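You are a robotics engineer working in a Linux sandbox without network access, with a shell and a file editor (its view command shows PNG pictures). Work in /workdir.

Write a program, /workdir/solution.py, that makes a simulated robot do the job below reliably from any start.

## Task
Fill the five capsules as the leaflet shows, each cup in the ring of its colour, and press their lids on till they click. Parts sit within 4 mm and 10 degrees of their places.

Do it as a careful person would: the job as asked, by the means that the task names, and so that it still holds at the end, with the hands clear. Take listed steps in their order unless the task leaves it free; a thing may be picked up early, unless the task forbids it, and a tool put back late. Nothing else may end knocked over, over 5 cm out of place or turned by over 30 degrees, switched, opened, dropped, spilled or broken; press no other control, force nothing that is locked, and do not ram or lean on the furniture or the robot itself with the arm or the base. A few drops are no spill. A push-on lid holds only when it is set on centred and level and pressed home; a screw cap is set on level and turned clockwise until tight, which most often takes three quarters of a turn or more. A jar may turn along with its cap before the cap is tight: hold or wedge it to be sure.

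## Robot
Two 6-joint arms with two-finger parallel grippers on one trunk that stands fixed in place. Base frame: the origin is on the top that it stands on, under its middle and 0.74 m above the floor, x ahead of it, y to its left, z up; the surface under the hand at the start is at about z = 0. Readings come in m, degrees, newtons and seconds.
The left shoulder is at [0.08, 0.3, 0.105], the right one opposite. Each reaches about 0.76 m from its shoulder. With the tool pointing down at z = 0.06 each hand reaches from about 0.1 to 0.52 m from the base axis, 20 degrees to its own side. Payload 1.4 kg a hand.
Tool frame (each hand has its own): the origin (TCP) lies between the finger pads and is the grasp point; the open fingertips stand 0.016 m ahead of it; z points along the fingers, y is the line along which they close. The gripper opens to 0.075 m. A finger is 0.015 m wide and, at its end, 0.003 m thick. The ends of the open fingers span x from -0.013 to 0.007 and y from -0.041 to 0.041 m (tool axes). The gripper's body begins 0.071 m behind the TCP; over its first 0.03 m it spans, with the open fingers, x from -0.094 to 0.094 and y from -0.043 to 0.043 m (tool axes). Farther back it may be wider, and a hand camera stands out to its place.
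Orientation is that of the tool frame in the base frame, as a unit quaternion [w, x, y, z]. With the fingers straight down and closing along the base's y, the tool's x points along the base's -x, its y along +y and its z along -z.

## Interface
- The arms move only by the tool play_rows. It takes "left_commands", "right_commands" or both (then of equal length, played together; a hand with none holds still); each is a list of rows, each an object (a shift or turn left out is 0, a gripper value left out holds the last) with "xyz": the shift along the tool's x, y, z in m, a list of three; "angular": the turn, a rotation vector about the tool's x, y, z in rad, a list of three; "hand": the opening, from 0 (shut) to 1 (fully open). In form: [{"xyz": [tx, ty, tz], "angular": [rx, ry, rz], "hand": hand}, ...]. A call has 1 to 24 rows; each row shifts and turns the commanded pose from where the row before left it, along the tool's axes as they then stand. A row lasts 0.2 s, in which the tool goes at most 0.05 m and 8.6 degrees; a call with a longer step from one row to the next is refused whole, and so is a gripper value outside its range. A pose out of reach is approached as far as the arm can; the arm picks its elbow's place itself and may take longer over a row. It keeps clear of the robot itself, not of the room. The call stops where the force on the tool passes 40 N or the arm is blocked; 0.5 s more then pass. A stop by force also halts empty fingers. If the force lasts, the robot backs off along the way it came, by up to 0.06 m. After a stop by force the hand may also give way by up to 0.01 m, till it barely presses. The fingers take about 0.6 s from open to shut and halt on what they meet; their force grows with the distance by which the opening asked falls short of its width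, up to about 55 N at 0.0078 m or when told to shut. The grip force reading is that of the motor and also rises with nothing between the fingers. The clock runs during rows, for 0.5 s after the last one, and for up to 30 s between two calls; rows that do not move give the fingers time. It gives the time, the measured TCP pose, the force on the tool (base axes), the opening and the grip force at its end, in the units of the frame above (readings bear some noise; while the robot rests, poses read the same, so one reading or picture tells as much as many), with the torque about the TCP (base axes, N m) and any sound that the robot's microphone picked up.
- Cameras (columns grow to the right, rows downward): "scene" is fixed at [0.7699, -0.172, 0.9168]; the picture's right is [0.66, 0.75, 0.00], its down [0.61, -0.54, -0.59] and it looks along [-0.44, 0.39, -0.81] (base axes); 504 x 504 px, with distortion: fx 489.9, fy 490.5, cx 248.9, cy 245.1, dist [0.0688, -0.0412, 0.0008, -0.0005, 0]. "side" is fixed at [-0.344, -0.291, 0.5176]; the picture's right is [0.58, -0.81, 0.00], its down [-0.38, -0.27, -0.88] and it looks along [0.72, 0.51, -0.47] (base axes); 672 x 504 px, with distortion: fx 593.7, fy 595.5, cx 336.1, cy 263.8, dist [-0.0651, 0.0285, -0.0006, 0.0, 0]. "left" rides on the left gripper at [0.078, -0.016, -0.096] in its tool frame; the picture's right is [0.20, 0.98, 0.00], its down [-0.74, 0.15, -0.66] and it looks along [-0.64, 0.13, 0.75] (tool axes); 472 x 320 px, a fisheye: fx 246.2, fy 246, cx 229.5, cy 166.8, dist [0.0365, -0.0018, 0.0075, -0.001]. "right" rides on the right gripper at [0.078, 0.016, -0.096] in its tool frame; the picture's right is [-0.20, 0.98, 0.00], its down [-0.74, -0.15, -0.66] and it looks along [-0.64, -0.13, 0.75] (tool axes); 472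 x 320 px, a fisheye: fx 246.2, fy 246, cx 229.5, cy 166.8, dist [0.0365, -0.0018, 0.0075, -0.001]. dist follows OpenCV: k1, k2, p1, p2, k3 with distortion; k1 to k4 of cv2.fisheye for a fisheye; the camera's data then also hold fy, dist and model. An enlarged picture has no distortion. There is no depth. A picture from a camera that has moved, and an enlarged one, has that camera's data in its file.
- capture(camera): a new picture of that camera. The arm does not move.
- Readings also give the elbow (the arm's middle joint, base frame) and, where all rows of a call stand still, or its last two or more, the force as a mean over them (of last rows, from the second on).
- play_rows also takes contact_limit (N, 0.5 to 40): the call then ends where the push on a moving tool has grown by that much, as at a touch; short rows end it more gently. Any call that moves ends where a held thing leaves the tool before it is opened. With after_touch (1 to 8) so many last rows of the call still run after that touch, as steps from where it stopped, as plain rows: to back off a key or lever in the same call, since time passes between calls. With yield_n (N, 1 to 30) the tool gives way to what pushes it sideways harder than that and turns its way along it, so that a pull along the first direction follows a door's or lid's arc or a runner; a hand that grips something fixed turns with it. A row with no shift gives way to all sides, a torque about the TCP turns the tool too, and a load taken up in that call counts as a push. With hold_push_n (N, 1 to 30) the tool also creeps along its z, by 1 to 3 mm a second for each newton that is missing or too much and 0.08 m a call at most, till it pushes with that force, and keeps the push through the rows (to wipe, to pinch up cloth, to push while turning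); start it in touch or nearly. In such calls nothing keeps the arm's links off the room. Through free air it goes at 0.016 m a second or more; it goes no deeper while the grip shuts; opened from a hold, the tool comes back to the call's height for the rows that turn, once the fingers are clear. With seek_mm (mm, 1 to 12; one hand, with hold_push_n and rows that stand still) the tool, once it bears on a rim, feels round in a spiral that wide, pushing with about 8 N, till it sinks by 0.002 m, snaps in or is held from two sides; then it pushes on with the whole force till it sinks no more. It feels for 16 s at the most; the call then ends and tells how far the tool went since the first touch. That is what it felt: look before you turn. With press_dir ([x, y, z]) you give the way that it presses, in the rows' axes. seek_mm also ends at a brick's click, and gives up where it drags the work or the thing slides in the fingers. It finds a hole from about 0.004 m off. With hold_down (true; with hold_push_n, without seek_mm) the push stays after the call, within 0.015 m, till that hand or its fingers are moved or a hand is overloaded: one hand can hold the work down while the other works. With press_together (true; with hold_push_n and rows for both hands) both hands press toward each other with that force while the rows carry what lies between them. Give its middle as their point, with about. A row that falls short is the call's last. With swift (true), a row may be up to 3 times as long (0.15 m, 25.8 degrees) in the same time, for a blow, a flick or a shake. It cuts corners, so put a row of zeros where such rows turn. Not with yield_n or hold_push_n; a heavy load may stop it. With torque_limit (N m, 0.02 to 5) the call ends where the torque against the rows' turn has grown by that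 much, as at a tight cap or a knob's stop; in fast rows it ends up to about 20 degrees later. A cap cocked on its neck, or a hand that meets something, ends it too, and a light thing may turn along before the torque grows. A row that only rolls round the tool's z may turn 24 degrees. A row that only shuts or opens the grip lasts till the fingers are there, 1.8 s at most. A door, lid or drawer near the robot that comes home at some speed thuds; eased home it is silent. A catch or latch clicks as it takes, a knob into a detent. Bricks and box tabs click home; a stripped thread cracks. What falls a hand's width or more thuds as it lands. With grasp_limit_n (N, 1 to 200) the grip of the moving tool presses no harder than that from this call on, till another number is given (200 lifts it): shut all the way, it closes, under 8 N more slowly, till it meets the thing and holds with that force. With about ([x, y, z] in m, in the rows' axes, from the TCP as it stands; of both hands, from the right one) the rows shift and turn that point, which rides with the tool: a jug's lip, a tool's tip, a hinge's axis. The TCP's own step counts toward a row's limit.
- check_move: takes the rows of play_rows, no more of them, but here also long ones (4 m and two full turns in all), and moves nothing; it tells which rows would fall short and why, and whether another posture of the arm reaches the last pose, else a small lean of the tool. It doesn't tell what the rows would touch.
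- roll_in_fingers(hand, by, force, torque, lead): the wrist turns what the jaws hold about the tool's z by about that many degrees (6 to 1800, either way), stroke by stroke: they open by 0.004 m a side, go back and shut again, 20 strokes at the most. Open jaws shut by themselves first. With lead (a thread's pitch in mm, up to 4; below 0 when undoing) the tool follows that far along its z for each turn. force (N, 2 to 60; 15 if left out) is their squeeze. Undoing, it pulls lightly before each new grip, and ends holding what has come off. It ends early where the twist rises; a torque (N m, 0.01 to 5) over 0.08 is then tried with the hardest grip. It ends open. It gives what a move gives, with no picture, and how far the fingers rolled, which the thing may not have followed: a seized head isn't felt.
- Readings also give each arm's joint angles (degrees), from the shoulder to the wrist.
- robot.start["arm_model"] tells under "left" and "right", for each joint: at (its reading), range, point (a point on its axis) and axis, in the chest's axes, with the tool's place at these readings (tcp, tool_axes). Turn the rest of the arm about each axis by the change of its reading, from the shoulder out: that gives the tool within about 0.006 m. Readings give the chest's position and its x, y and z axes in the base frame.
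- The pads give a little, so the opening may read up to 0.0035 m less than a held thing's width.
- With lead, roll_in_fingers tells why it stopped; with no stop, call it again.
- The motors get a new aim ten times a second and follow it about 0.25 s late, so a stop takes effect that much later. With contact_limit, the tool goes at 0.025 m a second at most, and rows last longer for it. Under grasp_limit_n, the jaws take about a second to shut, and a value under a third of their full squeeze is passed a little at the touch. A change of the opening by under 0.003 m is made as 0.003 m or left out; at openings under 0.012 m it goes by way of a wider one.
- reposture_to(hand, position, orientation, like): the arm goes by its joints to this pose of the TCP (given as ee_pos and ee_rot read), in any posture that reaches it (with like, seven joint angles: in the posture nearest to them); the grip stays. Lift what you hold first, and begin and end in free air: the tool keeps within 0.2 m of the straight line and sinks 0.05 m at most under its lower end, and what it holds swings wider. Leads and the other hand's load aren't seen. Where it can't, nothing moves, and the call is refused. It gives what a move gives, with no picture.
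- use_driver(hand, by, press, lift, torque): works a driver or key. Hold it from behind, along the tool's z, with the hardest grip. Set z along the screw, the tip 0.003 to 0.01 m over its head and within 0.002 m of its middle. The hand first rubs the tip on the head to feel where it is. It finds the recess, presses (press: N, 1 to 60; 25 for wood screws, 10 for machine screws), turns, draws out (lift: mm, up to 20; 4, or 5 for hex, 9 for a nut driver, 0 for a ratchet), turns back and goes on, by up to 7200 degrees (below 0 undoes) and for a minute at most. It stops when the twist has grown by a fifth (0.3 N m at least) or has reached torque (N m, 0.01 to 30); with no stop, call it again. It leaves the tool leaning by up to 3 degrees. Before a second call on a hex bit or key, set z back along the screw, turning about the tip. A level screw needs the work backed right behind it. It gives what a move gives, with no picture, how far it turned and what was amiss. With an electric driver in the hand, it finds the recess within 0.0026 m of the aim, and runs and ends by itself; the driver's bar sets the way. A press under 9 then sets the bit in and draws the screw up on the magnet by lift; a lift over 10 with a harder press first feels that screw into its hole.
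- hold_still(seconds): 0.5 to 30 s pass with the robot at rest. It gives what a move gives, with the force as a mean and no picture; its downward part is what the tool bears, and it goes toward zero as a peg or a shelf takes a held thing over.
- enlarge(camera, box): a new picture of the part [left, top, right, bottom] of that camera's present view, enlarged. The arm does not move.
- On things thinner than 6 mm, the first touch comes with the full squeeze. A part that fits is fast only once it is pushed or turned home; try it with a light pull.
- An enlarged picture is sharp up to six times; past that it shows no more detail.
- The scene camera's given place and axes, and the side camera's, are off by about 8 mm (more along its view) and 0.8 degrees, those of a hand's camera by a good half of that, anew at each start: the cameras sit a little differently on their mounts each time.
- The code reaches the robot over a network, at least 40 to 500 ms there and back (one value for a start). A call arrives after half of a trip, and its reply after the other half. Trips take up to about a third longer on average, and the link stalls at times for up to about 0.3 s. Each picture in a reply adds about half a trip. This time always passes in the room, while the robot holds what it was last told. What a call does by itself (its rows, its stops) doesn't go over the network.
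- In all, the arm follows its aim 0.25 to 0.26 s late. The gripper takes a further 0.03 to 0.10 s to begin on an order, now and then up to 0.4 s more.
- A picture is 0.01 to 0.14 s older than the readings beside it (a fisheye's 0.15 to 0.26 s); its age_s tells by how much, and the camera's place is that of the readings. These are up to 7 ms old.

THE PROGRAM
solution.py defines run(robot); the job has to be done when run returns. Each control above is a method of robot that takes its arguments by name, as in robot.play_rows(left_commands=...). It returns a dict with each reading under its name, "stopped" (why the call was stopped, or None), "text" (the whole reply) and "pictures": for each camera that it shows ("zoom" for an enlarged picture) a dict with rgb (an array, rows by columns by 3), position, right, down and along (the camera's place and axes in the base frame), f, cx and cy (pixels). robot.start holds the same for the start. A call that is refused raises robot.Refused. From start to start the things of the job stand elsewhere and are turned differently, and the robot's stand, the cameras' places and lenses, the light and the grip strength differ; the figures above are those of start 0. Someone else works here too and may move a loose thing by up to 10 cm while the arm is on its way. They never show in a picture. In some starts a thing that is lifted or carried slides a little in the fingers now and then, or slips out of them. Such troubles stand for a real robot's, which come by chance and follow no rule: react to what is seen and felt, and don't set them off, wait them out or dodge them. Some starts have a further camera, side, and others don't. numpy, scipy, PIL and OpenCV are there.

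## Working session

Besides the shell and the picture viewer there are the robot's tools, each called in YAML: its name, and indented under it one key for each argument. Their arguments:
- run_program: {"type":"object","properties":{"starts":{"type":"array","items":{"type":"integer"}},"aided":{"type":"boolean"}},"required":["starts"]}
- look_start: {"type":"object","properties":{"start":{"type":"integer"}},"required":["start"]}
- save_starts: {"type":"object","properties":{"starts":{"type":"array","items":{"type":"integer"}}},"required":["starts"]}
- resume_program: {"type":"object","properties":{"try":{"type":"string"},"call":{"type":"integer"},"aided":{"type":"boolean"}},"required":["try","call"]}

Start 0 reads:
time: 0.0
left_ee_pos: [0.3987, 0.2921, 0.1172]
left_ee_rot: [0.0, -0.003, 1.0, -0.011]
left_contact_force: [0.2, -0.1, -0.4]
left_ft_torque: [-0.02, 0.02, 0.02]
left_opening: 0.0749
left_grip_force: 0.1
left_joint angles: [0.6, 24.8, 0.0, 76.0, 79.1, 88.7, 1.0]
left_elbow: [0.1911, 0.2989, 0.3448]
right_ee_pos: [0.3086, -0.2934, 0.1245]
right_ee_rot: [0.001, 0.004, 1.0, 0.008]
right_contact_force: [-0.3, -0.4, 0.3]
right_ft_torque: [0.02, -0.03, 0.01]
right_opening: 0.0749
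right_grip_force: 0.0
right_joint angles: [0.7, 4.3, 0.0, 100.2, 75.3, 89.1, 1.2]
right_elbow: [0.1, -0.2991, 0.368]
chest position: [-0.0, -0.0, 0.1049]
chest axes: [[1.0, 0.0, 0.0], [0.0, 1.0, 0.0], [0.0, 0.0, 1.0]]
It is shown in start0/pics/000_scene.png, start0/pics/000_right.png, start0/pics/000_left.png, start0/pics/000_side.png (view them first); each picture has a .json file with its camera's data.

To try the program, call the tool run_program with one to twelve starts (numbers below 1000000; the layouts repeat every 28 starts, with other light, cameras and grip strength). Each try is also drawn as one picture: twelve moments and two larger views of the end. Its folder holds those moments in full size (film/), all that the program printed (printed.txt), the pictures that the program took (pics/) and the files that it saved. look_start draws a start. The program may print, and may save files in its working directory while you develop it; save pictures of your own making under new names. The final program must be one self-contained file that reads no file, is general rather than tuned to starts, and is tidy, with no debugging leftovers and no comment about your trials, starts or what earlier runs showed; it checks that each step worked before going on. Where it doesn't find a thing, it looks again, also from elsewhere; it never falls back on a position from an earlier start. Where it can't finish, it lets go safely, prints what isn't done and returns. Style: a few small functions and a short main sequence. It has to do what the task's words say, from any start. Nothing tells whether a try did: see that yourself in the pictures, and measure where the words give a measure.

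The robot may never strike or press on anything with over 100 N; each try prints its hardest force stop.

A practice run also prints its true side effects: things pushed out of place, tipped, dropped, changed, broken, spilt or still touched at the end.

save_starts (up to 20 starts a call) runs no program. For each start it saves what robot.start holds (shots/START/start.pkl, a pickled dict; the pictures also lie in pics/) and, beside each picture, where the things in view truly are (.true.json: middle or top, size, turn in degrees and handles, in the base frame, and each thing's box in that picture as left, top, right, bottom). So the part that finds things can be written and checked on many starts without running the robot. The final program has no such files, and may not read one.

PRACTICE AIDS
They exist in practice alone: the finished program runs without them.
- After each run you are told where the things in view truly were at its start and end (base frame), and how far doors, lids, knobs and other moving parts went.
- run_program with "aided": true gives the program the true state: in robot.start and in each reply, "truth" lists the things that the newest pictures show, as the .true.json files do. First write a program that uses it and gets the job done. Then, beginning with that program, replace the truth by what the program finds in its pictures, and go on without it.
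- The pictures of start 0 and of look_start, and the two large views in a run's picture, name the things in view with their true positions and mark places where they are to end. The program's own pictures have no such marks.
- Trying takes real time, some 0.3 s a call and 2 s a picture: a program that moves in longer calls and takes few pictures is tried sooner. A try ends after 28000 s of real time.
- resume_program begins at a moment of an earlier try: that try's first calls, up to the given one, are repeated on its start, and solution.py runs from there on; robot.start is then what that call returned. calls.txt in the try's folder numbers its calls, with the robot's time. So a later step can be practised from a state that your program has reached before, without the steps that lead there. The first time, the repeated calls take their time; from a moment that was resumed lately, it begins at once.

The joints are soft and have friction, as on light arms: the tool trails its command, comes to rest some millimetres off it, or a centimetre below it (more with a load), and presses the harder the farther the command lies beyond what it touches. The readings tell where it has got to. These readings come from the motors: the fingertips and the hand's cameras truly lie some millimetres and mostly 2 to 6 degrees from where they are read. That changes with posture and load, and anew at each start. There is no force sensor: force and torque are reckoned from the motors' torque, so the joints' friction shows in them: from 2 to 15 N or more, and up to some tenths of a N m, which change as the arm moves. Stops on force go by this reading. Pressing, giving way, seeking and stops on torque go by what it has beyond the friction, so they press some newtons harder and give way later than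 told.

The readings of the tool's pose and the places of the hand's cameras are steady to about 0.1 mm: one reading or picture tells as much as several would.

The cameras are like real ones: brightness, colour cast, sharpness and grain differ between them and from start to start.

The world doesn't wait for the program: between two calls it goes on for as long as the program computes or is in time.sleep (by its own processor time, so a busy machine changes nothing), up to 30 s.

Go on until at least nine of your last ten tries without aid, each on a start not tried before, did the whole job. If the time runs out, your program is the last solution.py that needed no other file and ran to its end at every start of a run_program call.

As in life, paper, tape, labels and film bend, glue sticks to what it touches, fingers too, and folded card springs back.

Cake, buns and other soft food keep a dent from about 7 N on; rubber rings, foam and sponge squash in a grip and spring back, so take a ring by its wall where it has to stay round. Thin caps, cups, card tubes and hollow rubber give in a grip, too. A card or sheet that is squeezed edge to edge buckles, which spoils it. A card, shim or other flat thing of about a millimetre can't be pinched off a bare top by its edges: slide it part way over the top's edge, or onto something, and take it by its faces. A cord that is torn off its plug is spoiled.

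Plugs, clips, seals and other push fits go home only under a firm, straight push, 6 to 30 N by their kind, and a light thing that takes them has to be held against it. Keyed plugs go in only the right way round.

```bash
cd /workdir; ls -laR . | head -50; for f in start0/pics/*.json; do echo $f; cat $f; echo; done
```

```text
.:
total 16
drwxr-xr-x  4 agent agent 4096 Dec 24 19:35 .
drwxr-xr-x 22 root  root  4096 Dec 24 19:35 ..
drwxr-xr-x  2 agent agent 4096 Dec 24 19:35 pics
drwxr-xr-x  3 agent agent 4096 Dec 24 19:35 start0

./pics:
total 8
drwxr-xr-x 2 agent agent 4096 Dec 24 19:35 .
drwxr-xr-x 4 agent agent 4096 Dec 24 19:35 ..

./start0:
total 12
drwxr-xr-x 3 agent agent 4096 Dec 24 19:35 .
drwxr-xr-x 4 agent agent 4096 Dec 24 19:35 ..
drwxr-xr-x 2 agent agent 4096 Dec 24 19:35 pics

./start0/pics:
total 1316
drwxr-xr-x 2 agent agent   4096 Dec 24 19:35 .
drwxr-xr-x 3 agent agent   4096 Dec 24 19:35 ..
-rw-r--r-- 1 agent agent    274 Jan  1  1970 000_left.json
-rw-r--r-- 1 agent agent 193522 Jan  1  1970 000_left.png
-rw-r--r-- 1 agent agent    274 Jan  1  1970 000_right.json
-rw-r--r-- 1 agent agent 207829 Jan  1  1970 000_right.png
-rw-r--r-- 1 agent agent    275 Jan  1  1970 000_scene.json
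-rw-r--r-- 1 agent agent 431125 Jan  1  1970 000_scene.png
-rw-r--r-- 1 agent agent    273 Jan  1  1970 000_side.json
-rw-r--r-- 1 agent agent 480894 Jan  1  1970 000_side.png
start0/pics/000_left.json
{"position": [0.3219, 0.278, 0.2131], "right": [-0.2099, 0.9775, -0.0215], "down": [0.7378, 0.1728, 0.6526], "along": [0.6416, 0.1212, -0.7574], "f": 246.2, "cx": 229.5, "cy": 166.8, "fy": 246.0, "dist": [0.0365, -0.0018, 0.0075, -0.001], "model": "fisheye", "age_s": 0.224}
start0/pics/000_right.json
{"position": [0.2315, -0.2766, 0.2208], "right": [0.2122, 0.9771, 0.016], "down": [0.7357, -0.1706, 0.6555], "along": [0.6432, -0.1273, -0.755], "f": 246.2, "cx": 229.5, "cy": 166.8, "fy": 246.0, "dist": [0.0365, -0.0018, 0.0075, -0.001], "model": "fisheye", "age_s": 0.191}
start0/pics/000_scene.json
{"position": [0.7699, -0.172, 0.9168], "right": [0.6617, 0.7498, 0.0], "down": [0.6062, -0.535, -0.5885], "along": [-0.4412, 0.3894, -0.8085], "f": 489.9, "cx": 248.9, "cy": 245.1, "fy": 490.5, "dist": [0.0688, -0.0412, 0.0008, -0.0005, 0], "model": "radial", "age_s": 0.034}
start0/pics/000_side.json
{"position": [-0.344, -0.291, 0.5176], "right": [0.5803, -0.8144, 0.0], "down": [-0.3843, -0.2738, -0.8817], "along": [0.718, 0.5116, -0.4718], "f": 593.7, "cx": 336.1, "cy": 263.8, "fy": 595.5, "dist": [-0.0651, 0.0285, -0.0006, 0.0, 0], "model": "radial", "age_s": 0.043}
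```

View /workdir/start0/pics/000_scene.png

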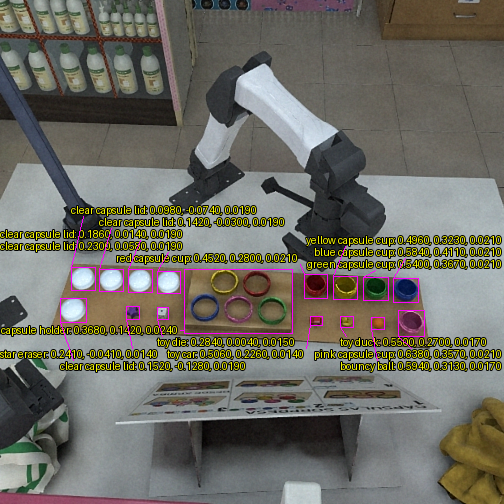

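View /workdir/start0/pics/000_right.png

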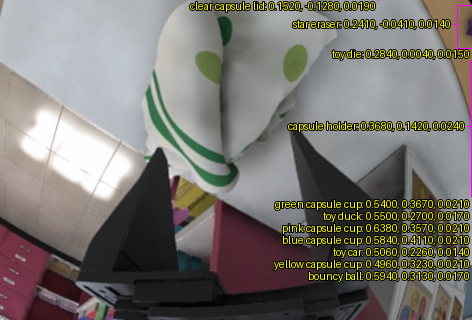

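View /workdir/start0/pics/000_left.png

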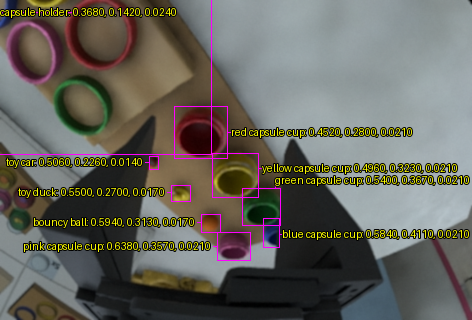

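View /workdir/start0/pics/000_side.png

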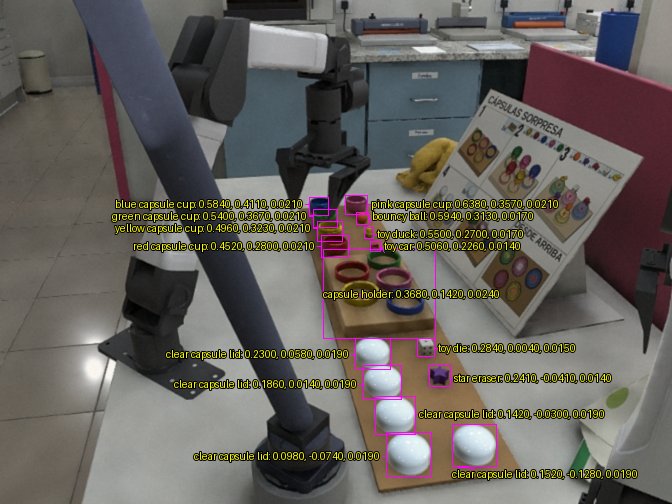

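save_starts:
  starts: [0,1,2,3,4,5,6,7,8,9,10,11,12,13,14,15,16,17,18,19]

```text
shots/0: start.pkl, pics/000_scene.true.json, pics/000_right.true.json, pics/000_left.true.json, pics/000_side.true.json
shots/1: start.pkl, pics/000_scene.true.json, pics/000_right.true.json, pics/000_left.true.json, pics/000_side.true.json
start 2: the simulator could not run this start; take another
shots/3: start.pkl, pics/000_scene.true.json, pics/000_right.true.json, pics/000_left.true.json, pics/000_side.true.json
shots/4: start.pkl, pics/000_scene.true.json, pics/000_right.true.json, pics/000_left.true.json, pics/000_side.true.json
shots/5: start.pkl, pics/000_scene.true.json, pics/000_right.true.json, pics/000_left.true.json, pics/000_side.true.json
shots/6: start.pkl, pics/000_scene.true.json, pics/000_right.true.json, pics/000_left.true.json, pics/000_side.true.json
shots/7: start.pkl, pics/000_scene.true.json, pics/000_right.true.json, pics/000_left.true.json, pics/000_side.true.json
shots/8: start.pkl, pics/000_scene.true.json, pics/000_right.true.json, pics/000_left.true.json, pics/000_side.true.json
shots/9: start.pkl, pics/000_scene.true.json, pics/000_right.true.json, pics/000_left.true.json, pics/000_side.true.json
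shots/10: start.pkl, pics/000_scene.true.json, pics/000_right.true.json, pics/000_left.true.json, pics/000_side.true.json
shots/11: start.pkl, pics/000_scene.true.json, pics/000_right.true.json, pics/000_left.true.json, pics/000_side.true.json
shots/12: start.pkl, pics/000_scene.true.json, pics/000_right.true.json, pics/000_left.true.json, pics/000_side.true.json
shots/13: start.pkl, pics/000_scene.true.json, pics/000_right.true.json, pics/000_left.true.json, pics/000_side.true.json
shots/14: start.pkl, pics/000_scene.true.json, pics/000_right.true.json, pics/000_left.true.json, pics/000_side.true.json
start 15: the simulator could not run this start; take another
shots/16: start.pkl, pics/000_scene.true.json, pics/000_right.true.json, pics/000_left.true.json, pics/000_side.true.json
shots/17: start.pkl, pics/000_scene.true.json, pics/000_right.true.json, pics/000_left.true.json, pics/000_side.true.json
shots/18: start.pkl, pics/000_scene.true.json, pics/000_right.true.json, pics/000_left.true.json, pics/000_side.true.json
shots/19: start.pkl, pics/000_scene.true.json, pics/000_right.true.json, pics/000_left.true.json, pics/000_side.true.json
```

```bash
cd /workdir; ls shots shots/0 shots/0/*; nproc; free -g; python3 -c "import cv2, numpy, scipy; print(cv2.__version__, numpy.__version__, scipy.__version__)"; python3 --version; pip list 2>/dev/null
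```

```text
shots/0/start.pkl

shots:
0
1
10
11
12
13
14
16
17
18
19
3
4
5
6
7
8
9

shots/0:
pics
start.pkl

shots/0/pics:
000_left.json
000_left.png
000_left.true.json
000_right.json
000_right.png
000_right.true.json
000_scene.json
000_scene.png
000_scene.true.json
000_side.json
000_side.png
000_side.true.json
2
               total        used        free      shared  buff/cache   available
Mem:               3           0           3           0           0           3
Swap:              0           0           0
4.12.0 2.3.5 1.16.1
Python 3.13.15
```

save_starts:
  starts: [20,21,22,23,24,25,26,27,28,29,30,43]

```text
shots/20: start.pkl, pics/000_scene.true.json, pics/000_right.true.json, pics/000_left.true.json, pics/000_side.true.json
shots/21: start.pkl, pics/000_scene.true.json, pics/000_right.true.json, pics/000_left.true.json, pics/000_side.true.json
shots/22: start.pkl, pics/000_scene.true.json, pics/000_right.true.json, pics/000_left.true.json, pics/000_side.true.json
shots/23: start.pkl, pics/000_scene.true.json, pics/000_right.true.json, pics/000_left.true.json, pics/000_side.true.json
shots/24: start.pkl, pics/000_scene.true.json, pics/000_right.true.json, pics/000_left.true.json, pics/000_side.true.json
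shots/25: start.pkl, pics/000_scene.true.json, pics/000_right.true.json, pics/000_left.true.json, pics/000_side.true.json
shots/26: start.pkl, pics/000_scene.true.json, pics/000_right.true.json, pics/000_left.true.json, pics/000_side.true.json
shots/27: start.pkl, pics/000_scene.true.json, pics/000_right.true.json, pics/000_left.true.json, pics/000_side.true.json
shots/28: start.pkl, pics/000_scene.true.json, pics/000_right.true.json, pics/000_left.true.json, pics/000_side.true.json
shots/29: start.pkl, pics/000_scene.true.json, pics/000_right.true.json, pics/000_left.true.json, pics/000_side.true.json
shots/30: start.pkl, pics/000_scene.true.json, pics/000_right.true.json, pics/000_left.true.json, pics/000_side.true.json
shots/43: start.pkl, pics/000_scene.true.json, pics/000_right.true.json, pics/000_left.true.json, pics/000_side.true.json
```

```bash
cd /workdir; cat shots/0/pics/000_scene.true.json; python3 -c "
import pickle
d=pickle.load(open('shots/0/start.pkl','rb'))
for k,v in d.items():
    if k=='pictures':
        for c,p in v.items(): print(c,{a:(b if a!='rgb' else b.shape) for a,b in p.items()})
    else: print(k,repr(v))
"
```

```text
{"time_s": 0.0, "things": [{"name": "capsule holder", "centre": [0.368, 0.142, 0.024], "size": [0.215, 0.135, 0.035], "yaw": -135.0, "tilt": 0, "foot_top_z": [0.006, 0.041], "box": [184, 269, 292, 333]}, {"name": "green capsule cup", "centre": [0.54, 0.367, 0.021], "size": [0.048, 0.048, 0.029], "yaw": -135.0, "tilt": 0, "foot_top_z": [0.006, 0.035], "box": [363, 277, 388, 300]}, {"name": "toy duck", "centre": [0.55, 0.27, 0.017], "size": [0.023, 0.018, 0.022], "yaw": -135.0, "tilt": 0, "foot_top_z": [0.006, 0.028], "box": [340, 316, 353, 327]}, {"name": "pink capsule cup", "centre": [0.638, 0.357, 0.021], "size": [0.048, 0.048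, 0.029], "yaw": -135.0, "tilt": 0, "foot_top_z": [0.006, 0.035], "box": [398, 310, 424, 336]}, {"name": "toy die", "centre": [0.284, 0.004, 0.015], "size": [0.018, 0.018, 0.018], "yaw": -135.0, "tilt": 0, "foot_top_z": [0.006, 0.024], "box": [157, 307, 168, 319]}, {"name": "blue capsule cup", "centre": [0.584, 0.411, 0.021], "size": [0.048, 0.048, 0.029], "yaw": -135.0, "tilt": 0, "foot_top_z": [0.006, 0.035], "box": [393, 278, 418, 302]}, {"name": "toy car", "centre": [0.506, 0.226, 0.014], "size": [0.025, 0.015, 0.016], "yaw": -135.0, "tilt": 0, "foot_top_z": [0.006, 0.022], "box": [310, 316, 322, 325]}, {"name": "red capsule cup", "centre": [0.452, 0.28, 0.021], "size": [0.048, 0.048, 0.029], "yaw": -135.0, "tilt": 0, "foot_top_z": [0.006, 0.035], "box": [304, 274, 327, 298]}, {"name": "star eraser", "centre": [0.241, -0.041, 0.014], "size": [0.026, 0.024, 0.015], "yaw": -135.0, "tilt": 0, "foot_top_z": [0.006, 0.021], "box": [126, 306, 139, 319]}, {"name": "yellow capsule cup", "centre": [0.496, 0.323, 0.021], "size": [0.048, 0.048, 0.029], "yaw": -135.0, "tilt": 0, "foot_top_z": [0.006, 0.035], "box": [333, 276, 357, 299]}, {"name": "bouncy ball", "centre": [0.594, 0.313, 0.017], "size": [0.024, 0.024, 0.023], "yaw": -135.0, "tilt": 0, "foot_top_z": [0.006, 0.029], "box": [371, 317, 384, 329]}, {"name": "clear capsule lid", "centre": [0.152, -0.128, 0.019], "size": [0.049, 0.049, 0.026], "yaw": -135.0, "tilt": 0, "foot_top_z": [0.006, 0.032], "box": [60, 298, 86, 322]}, {"name": "clear capsule lid", "centre": [0.23, 0.058, 0.019], "size": [0.049, 0.049, 0.026], "yaw": -135.0, "tilt": 0, "foot_top_z": [0.006, 0.032], "box": [157, 271, 180, 293]}, {"name": "clear capsule lid", "centre": [0.186, 0.014, 0.019], "size": [0.049, 0.049, 0.026], "yaw": -135.0, "tilt": 0, "foot_top_z":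 [0.006, 0.032], "box": [128, 269, 152, 292]}, {"name": "clear capsule lid", "centre": [0.142, -0.03, 0.019], "size": [0.049, 0.049, 0.026], "yaw": -135.0, "tilt": 0, "foot_top_z": [0.006, 0.032], "box": [99, 269, 123, 291]}, {"name": "clear capsule lid", "centre": [0.098, -0.074, 0.019], "size": [0.049, 0.049, 0.026], "yaw": -135.0, "tilt": 0, "foot_top_z": [0.006, 0.032], "box": [71, 267, 95, 290]}]}stopped None
text 'time: 0.0\nleft_ee_pos: [0.3987, 0.2921, 0.1172]\nleft_ee_rot: [0.0, -0.003, 1.0, -0.011]\nleft_contact_force: [0.2, -0.1, -0.4]\nleft_ft_torque: [-0.02, 0.02, 0.02]\nleft_opening: 0.0749\nleft_grip_force: 0.1\nleft_joint angles: [0.6, 24.8, 0.0, 76.0, 79.1, 88.7, 1.0]\nleft_elbow: [0.1911, 0.2989, 0.3448]\nright_ee_pos: [0.3086, -0.2934, 0.1245]\nright_ee_rot: [0.001, 0.004, 1.0, 0.008]\nright_contact_force: [-0.3, -0.4, 0.3]\nright_ft_torque: [0.02, -0.03, 0.01]\nright_opening: 0.0749\nright_grip_force: 0.0\nright_joint angles: [0.7, 4.3, 0.0, 100.2, 75.3, 89.1, 1.2]\nright_elbow: [0.1, -0.2991, 0.368]\nchest position: [-0.0, -0.0, 0.1049]\nchest axes: [[1.0, 0.0, 0.0], [0.0, 1.0, 0.0], [0.0, 0.0, 1.0]]'
time 0.0
left_ee_pos [0.3987, 0.2921, 0.1172]
left_ee_rot [0.0, -0.003, 1.0, -0.011]
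left_contact_force [0.2, -0.1, -0.4]
left_ft_torque [-0.02, 0.02, 0.02]
left_opening 0.0749
left_grip_force 0.1
left_joint angles [0.6, 24.8, 0.0, 76.0, 79.1, 88.7, 1.0]
left_elbow [0.1911, 0.2989, 0.3448]
right_ee_pos [0.3086, -0.2934, 0.1245]
right_ee_rot [0.001, 0.004, 1.0, 0.008]
right_contact_force [-0.3, -0.4, 0.3]
right_ft_torque [0.02, -0.03, 0.01]
right_opening 0.0749
right_grip_force 0.0
right_joint angles [0.7, 4.3, 0.0, 100.2, 75.3, 89.1, 1.2]
right_elbow [0.1, -0.2991, 0.368]
chest position [-0.0, -0.0, 0.1049]
chest axes [[1.0, 0.0, 0.0], [0.0, 1.0, 0.0], [0.0, 0.0, 1.0]]
scene {'position': array([ 0.7699, -0.172 ,  0.9168]), 'right': array([0.6617, 0.7498, 0.    ]), 'down': array([ 0.6062, -0.535 , -0.5885]), 'along': array([-0.4412,  0.3894, -0.8085]), 'f': 489.9, 'cx': 248.9, 'cy': 245.1, 'fy': 490.5, 'dist': array([ 0.0688, -0.0412,  0.0008, -0.0005,  0.    ]), 'model': 'radial', 'age_s': 0.034, 'rgb': (504, 504, 3)}
right {'position': array([ 0.2315, -0.2766,  0.2208]), 'right': array([0.2122, 0.9771, 0.016 ]), 'down': array([ 0.7357, -0.1706,  0.6555]), 'along': array([ 0.6432, -0.1273, -0.755 ]), 'f': 246.2, 'cx': 229.5, 'cy': 166.8, 'fy': 246.0, 'dist': array([ 0.0365, -0.0018,  0.0075, -0.001 ]), 'model': 'fisheye', 'age_s': 0.191, 'rgb': (320, 472, 3)}
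left {'position': array([0.3219, 0.278 , 0.2131]), 'right': array([-0.2099,  0.9775, -0.0215]), 'down': array([0.7378, 0.1728, 0.6526]), 'along': array([ 0.6416,  0.1212, -0.7574]), 'f': 246.2, 'cx': 229.5, 'cy': 166.8, 'fy': 246.0, 'dist': array([ 0.0365, -0.0018,  0.0075, -0.001 ]), 'model': 'fisheye', 'age_s': 0.224, 'rgb': (320, 472, 3)}
side {'position': array([-0.344 , -0.291 ,  0.5176]), 'right': array([ 0.5803, -0.8144,  0.    ]), 'down': array([-0.3843, -0.2738, -0.8817]), 'along': array([ 0.718 ,  0.5116, -0.4718]), 'f': 593.7, 'cx': 336.1, 'cy': 263.8, 'fy': 595.5, 'dist': array([-0.0651,  0.0285, -0.0006,  0.    ,  0.    ]), 'model': 'radial', 'age_s': 0.043, 'rgb': (504, 672, 3)}
arm_model {'left': {'at': [0.57, 24.81, 0.0, 76.03, 79.12, 88.72, 1.01], 'range': [[-148.0, 173.0], [-88.0, 118.0], [0.0, 0.0], [2.0, 175.0], [-88.0, 88.0], [2.0, 178.0], [-118.0, 118.0]], 'point': [[0.06, 0.3, -0.0409], [0.08, 0.2998, 0.0], [0.08, 0.2998, 0.0], [0.1908, 0.2987, 0.2397], [0.4427, 0.2962, 0.2525], [0.4822, 0.2958, 0.1785], [0.4428, 0.2954, 0.1432]], 'axis': [[0.0, 0.0, -1.0], [0.01, 1.0, 0.0], [0.0, 0.0, 0.0], [0.01, 1.0, 0.0], [0.01, 1.0, 0.0], [1.0, -0.01, 0.0006], [-0.0004, 0.0224, 0.9998]], 'slides': [False, False, False, False, False, False, False], 'tcp': [0.3988, 0.2921, 0.0122], 'tool_axes': [[-1.0, -0.0077, -0.0002], [-0.0077, 0.9997, -0.0224], [0.0004, -0.0224, -0.9998]]}, 'right': {'at': [0.71, 4.3, 0.0, 100.25, 75.29, 89.1, 1.23], 'range': [[-148.0, 173.0], [-88.0, 118.0], [0.0, 0.0], [2.0, 175.0], [-88.0, 88.0], [2.0, 178.0], [-118.0, 118.0]], 'point': [[0.06, -0.3, -0.0409], [0.08, -0.2997, 0.0], [0.08, -0.2997, 0.0], [0.0998, -0.2995, 0.2633], [0.352, -0.2964, 0.2598], [0.3917, -0.2959, 0.186], [0.3523, -0.2958, 0.1505]], 'axis': [[0.0, 0.0, 1.0], [-0.0124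, 0.9999, 0.0], [0.0, 0.0, 0.0], [-0.0124, 0.9999, 0.0], [-0.0124, 0.9999, 0.0], [-0.9999, -0.0124, -0.0029], [0.0027, 0.0157, -0.9999]], 'slides': [False, False, False, False, False, False, False], 'tcp': [0.3086, -0.2934, 0.0194], 'tool_axes': [[-1.0, 0.0092, -0.0026], [0.0091, 0.9998, 0.0157], [0.0027, 0.0157, -0.9999]]}}
```

```bash
cd /workdir; mkdir -p v; cat > mont.py <<'E'
import pickle,sys,cv2,numpy as np
def load(s): return pickle.load(open(f'shots/{s}/start.pkl','rb'))
def mont(ims,n,out):
    h=max(i.shape[0] for i in ims); w=max(i.shape[1] for i in ims)
    r=(len(ims)+n-1)//n
    M=np.zeros((r*h,n*w,3),np.uint8)
    for k,i in enumerate(ims): M[k//n*h:k//n*h+i.shape[0],k%n*w:k%n*w+i.shape[1]]=i
    cv2.imwrite(out,M[...,::-1])
if __name__=='__main__':
    cam=sys.argv[1]; ims=[]
    for s in sys.argv[4:]:
        i=load(s)['pictures'][cam]['rgb'].copy(); cv2.putText(i,s,(5,25),0,0.9,(255,0,0),2); ims.append(i)
    mont(ims,int(sys.argv[2]),sys.argv[3])
E
python3 mont.py scene 4 v/a.png 0 1 3 4 5 6 7 8 9 10 11 12;python3 mont.py scene 4 v/b.png 13 14 16 17 18 19 20 21 22 23 24 25; 
python3 - <<'E'
import json,os,pickle
for s in sorted(map(int,os.listdir('shots'))):
    T=json.load(open(f'shots/{s}/pics/000_scene.true.json'))['things']
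    d=pickle.load(open(f'shots/{s}/start.pkl','rb'))
    h=[t for t in T if 'holder' in t['name']][0]
    print(s,h['centre'],h['yaw'],h['size'],len(T),list(d['pictures']),d['left_ee_pos'],d['right_ee_pos'], d['pictures']['scene']['position'], d['chest position'])
E
```

```text
0 [0.368, 0.142, 0.024] -135.0 [0.215, 0.135, 0.035] 16 ['scene', 'right', 'left', 'side'] [0.3987, 0.2921, 0.1172] [0.3086, -0.2934, 0.1245] [ 0.7699 -0.172   0.9168] [-0.0, -0.0, 0.1049]
1 [0.368, 0.141, 0.024] -135.0 [0.215, 0.135, 0.035] 16 ['scene', 'right', 'left', 'side'] [0.3949, 0.2925, 0.1224] [0.3081, -0.2933, 0.1248] [ 0.9758 -0.0719  0.7957] [0.0001, -0.0001, 0.1051]
3 [0.368, 0.141, 0.024] -135.0 [0.215, 0.135, 0.035] 16 ['scene', 'right', 'left', 'side'] [0.3993, 0.2922, 0.1153] [0.3896, -0.2178, 0.1222] [1.1032 0.1644 1.1293] [-0.0, 0.0001, 0.1051]
4 [0.368, 0.141, 0.024] -135.0 [0.215, 0.135, 0.035] 16 ['scene', 'right', 'left', 'side'] [0.3988, 0.2925, 0.117] [0.3069, -0.2931, 0.1242] [ 0.884  -0.1918  0.8254] [-0.0, -0.0001, 0.105]
5 [0.368, 0.141, 0.024] -135.0 [0.215, 0.135, 0.035] 16 ['scene', 'right', 'left', 'side'] [0.3995, 0.2924, 0.1149] [0.3902, -0.2192, 0.1226] [0.9599 0.1079 0.8237] [0.0, 0.0, 0.1049]
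6 [0.368, 0.141, 0.024] -135.0 [0.215, 0.135, 0.035] 16 ['scene', 'right', 'left', 'side'] [0.3982, 0.292, 0.117] [0.3078, -0.2938, 0.1236] [ 0.6445 -0.321   0.8936] [-0.0001, 0.0, 0.105]
7 [0.368, 0.141, 0.024] -135.0 [0.215, 0.135, 0.035] 16 ['scene', 'right', 'left', 'side'] [0.2175, 0.6204, 0.1005] [0.3888, -0.2183, 0.1284] [0.6454 1.0515 1.0534] [0.0001, -0.0001, 0.105]
8 [0.368, 0.141, 0.024] -135.0 [0.215, 0.135, 0.035] 16 ['scene', 'right', 'left', 'side'] [0.3998, 0.2927, 0.1172] [0.3073, -0.2932, 0.1254] [1.0402 0.0316 0.7509] [-0.0, -0.0, 0.1051]
9 [0.368, 0.141, 0.024] -135.0 [0.215, 0.135, 0.035] 16 ['scene', 'right', 'left', 'side'] [0.3996, 0.2925, 0.1162] [0.3906, -0.2192, 0.1232] [1.3256 0.4087 0.8492] [-0.0001, 0.0003, 0.105]
10 [0.368, 0.141, 0.024] -135.0 [0.215, 0.135, 0.035] 16 ['scene', 'right', 'left', 'side'] [0.3994, 0.2914, 0.1116] [0.3086, -0.2929, 0.1248] [-0.316  -0.2077  0.644 ] [-0.0, 0.0, 0.105]
11 [0.368, 0.141, 0.024] -135.0 [0.215, 0.135, 0.035] 16 ['scene', 'right', 'left', 'side'] [0.3992, 0.2924, 0.1161] [0.39, -0.219, 0.1233] [0.4335 1.1698 0.8154] [0.0, 0.0, 0.1049]
12 [0.368, 0.141, 0.024] -135.0 [0.215, 0.135, 0.035] 16 ['scene', 'right', 'left', 'side'] [0.3992, 0.2912, 0.111] [0.3083, -0.2927, 0.124] [9.705e-01 5.000e-04 8.224e-01] [-0.0, -0.0, 0.1051]
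13 [0.368, 0.141, 0.024] -135.0 [0.215, 0.135, 0.035] 16 ['scene', 'right', 'left', 'side'] [0.3983, 0.2931, 0.1168] [0.3088, -0.2933, 0.124] [ 0.5477 -0.381   0.8793] [0.0001, 0.0001, 0.1051]
14 [0.368, 0.141, 0.024] -135.0 [0.215, 0.135, 0.035] 16 ['scene', 'right', 'left', 'side'] [0.3992, 0.2928, 0.1177] [0.3864, -0.2199, 0.1272] [1.1761 0.3977 1.0477] [0.0001, -0.0001, 0.1051]
16 [0.368, 0.141, 0.024] -135.0 [0.215, 0.135, 0.035] 16 ['scene', 'right', 'left', 'side'] [0.3996, 0.2933, 0.1173] [0.308, -0.2929, 0.1242] [-0.5408 -0.3706  0.861 ] [0.0001, 0.0001, 0.105]
17 [0.368, 0.141, 0.024] -135.0 [0.215, 0.135, 0.035] 16 ['scene', 'right', 'left', 'side'] [0.3992, 0.2923, 0.1179] [0.309, -0.2925, 0.125] [ 0.9236 -0.172   0.7985] [-0.0002, -0.0001, 0.105]
18 [0.368, 0.141, 0.024] -135.0 [0.215, 0.135, 0.035] 16 ['scene', 'right', 'left', 'side'] [0.3988, 0.2923, 0.118] [0.3071, -0.2931, 0.1244] [ 0.7896 -0.3232  0.8106] [0.0001, 0.0, 0.105]
19 [0.368, 0.141, 0.024] -135.0 [0.215, 0.135, 0.035] 16 ['scene', 'right', 'left', 'side'] [0.3993, 0.2927, 0.1171] [0.3083, -0.2926, 0.1242] [-0.5793 -0.3671  0.8119] [-0.0001, 0.0, 0.1052]
20 [0.368, 0.141, 0.024] -135.0 [0.215, 0.135, 0.035] 16 ['scene', 'right', 'left', 'side'] [0.3967, 0.2916, 0.1202] [0.3088, -0.2961, 0.124] [ 0.8966 -0.0143  0.8953] [-0.0001, 0.0003, 0.1051]
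21 [0.368, 0.141, 0.024] -135.0 [0.215, 0.135, 0.035] 16 ['scene', 'right', 'left', 'side'] [0.4003, 0.2918, 0.1153] [0.3892, -0.2196, 0.1228] [0.9675 0.0462 0.8187] [-0.0001, -0.0, 0.1049]
22 [0.368, 0.141, 0.024] -135.0 [0.215, 0.135, 0.035] 16 ['scene', 'right', 'left', 'side'] [0.2177, 0.6184, 0.109] [0.3073, -0.293, 0.1251] [0.6545 0.9344 0.6757] [0.0, 0.0001, 0.105]
23 [0.368, 0.141, 0.024] -135.0 [0.215, 0.135, 0.035] 16 ['scene', 'right', 'left', 'side'] [0.3993, 0.2921, 0.1109] [0.3807, -0.408, 0.1249] [-0.3606 -0.1597  0.7001] [0.0001, -0.0, 0.1049]
24 [0.368, 0.141, 0.024] -135.0 [0.215, 0.135, 0.035] 16 ['scene', 'right', 'left', 'side'] [0.3983, 0.2921, 0.1152] [0.3894, -0.2182, 0.1227] [1.1817 0.1367 1.0617] [-0.0, 0.0002, 0.1051]
25 [0.368, 0.141, 0.024] -135.0 [0.215, 0.135, 0.035] 16 ['scene', 'right', 'left', 'side'] [0.3994, 0.2923, 0.1167] [0.3075, -0.2941, 0.124] [1.3358 0.2736 0.9625] [-0.0002, -0.0001, 0.1052]
26 [0.368, 0.141, 0.024] -135.0 [0.215, 0.135, 0.035] 16 ['scene', 'right', 'left', 'side'] [0.4002, 0.2917, 0.1066] [0.3876, -0.2195, 0.1257] [1.1807 0.5978 0.9374] [-0.0, 0.0002, 0.105]
27 [0.368, 0.141, 0.024] -135.0 [0.215, 0.135, 0.035] 16 ['scene', 'right', 'left', 'side'] [0.3999, 0.2924, 0.1155] [0.3903, -0.2195, 0.1222] [ 0.8853 -0.115   0.8022] [-0.0001, 0.0001, 0.1049]
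28 [0.368, 0.142, 0.024] -135.0 [0.215, 0.135, 0.035] 16 ['scene', 'right', 'left', 'side'] [0.3988, 0.2921, 0.1173] [0.3083, -0.2934, 0.1245] [0.7721 0.4931 0.9046] [-0.0001, -0.0, 0.1049]
29 [0.368, 0.141, 0.024] -135.0 [0.215, 0.135, 0.035] 16 ['scene', 'right', 'left', 'side'] [0.3944, 0.2921, 0.1224] [0.3078, -0.2935, 0.1246] [ 0.8628 -0.1913  0.8429] [-0.0, 0.0001, 0.105]
30 [0.368, 0.141, 0.024] -135.0 [0.215, 0.135, 0.035] 16 ['scene', 'right', 'left', 'side'] [0.3995, 0.2924, 0.12] [0.3087, -0.2967, 0.1261] [ 0.3974 -0.414   0.8805] [-0.0, 0.0002, 0.1049]
43 [0.368, 0.141, 0.024] -135.0 [0.215, 0.135, 0.035] 16 ['scene', 'right', 'left', 'side'] [0.3986, 0.2921, 0.1183] [0.3816, -0.4023, 0.1246] [0.945  0.5246 0.8436] [0.0001, -0.0, 0.1048]
```

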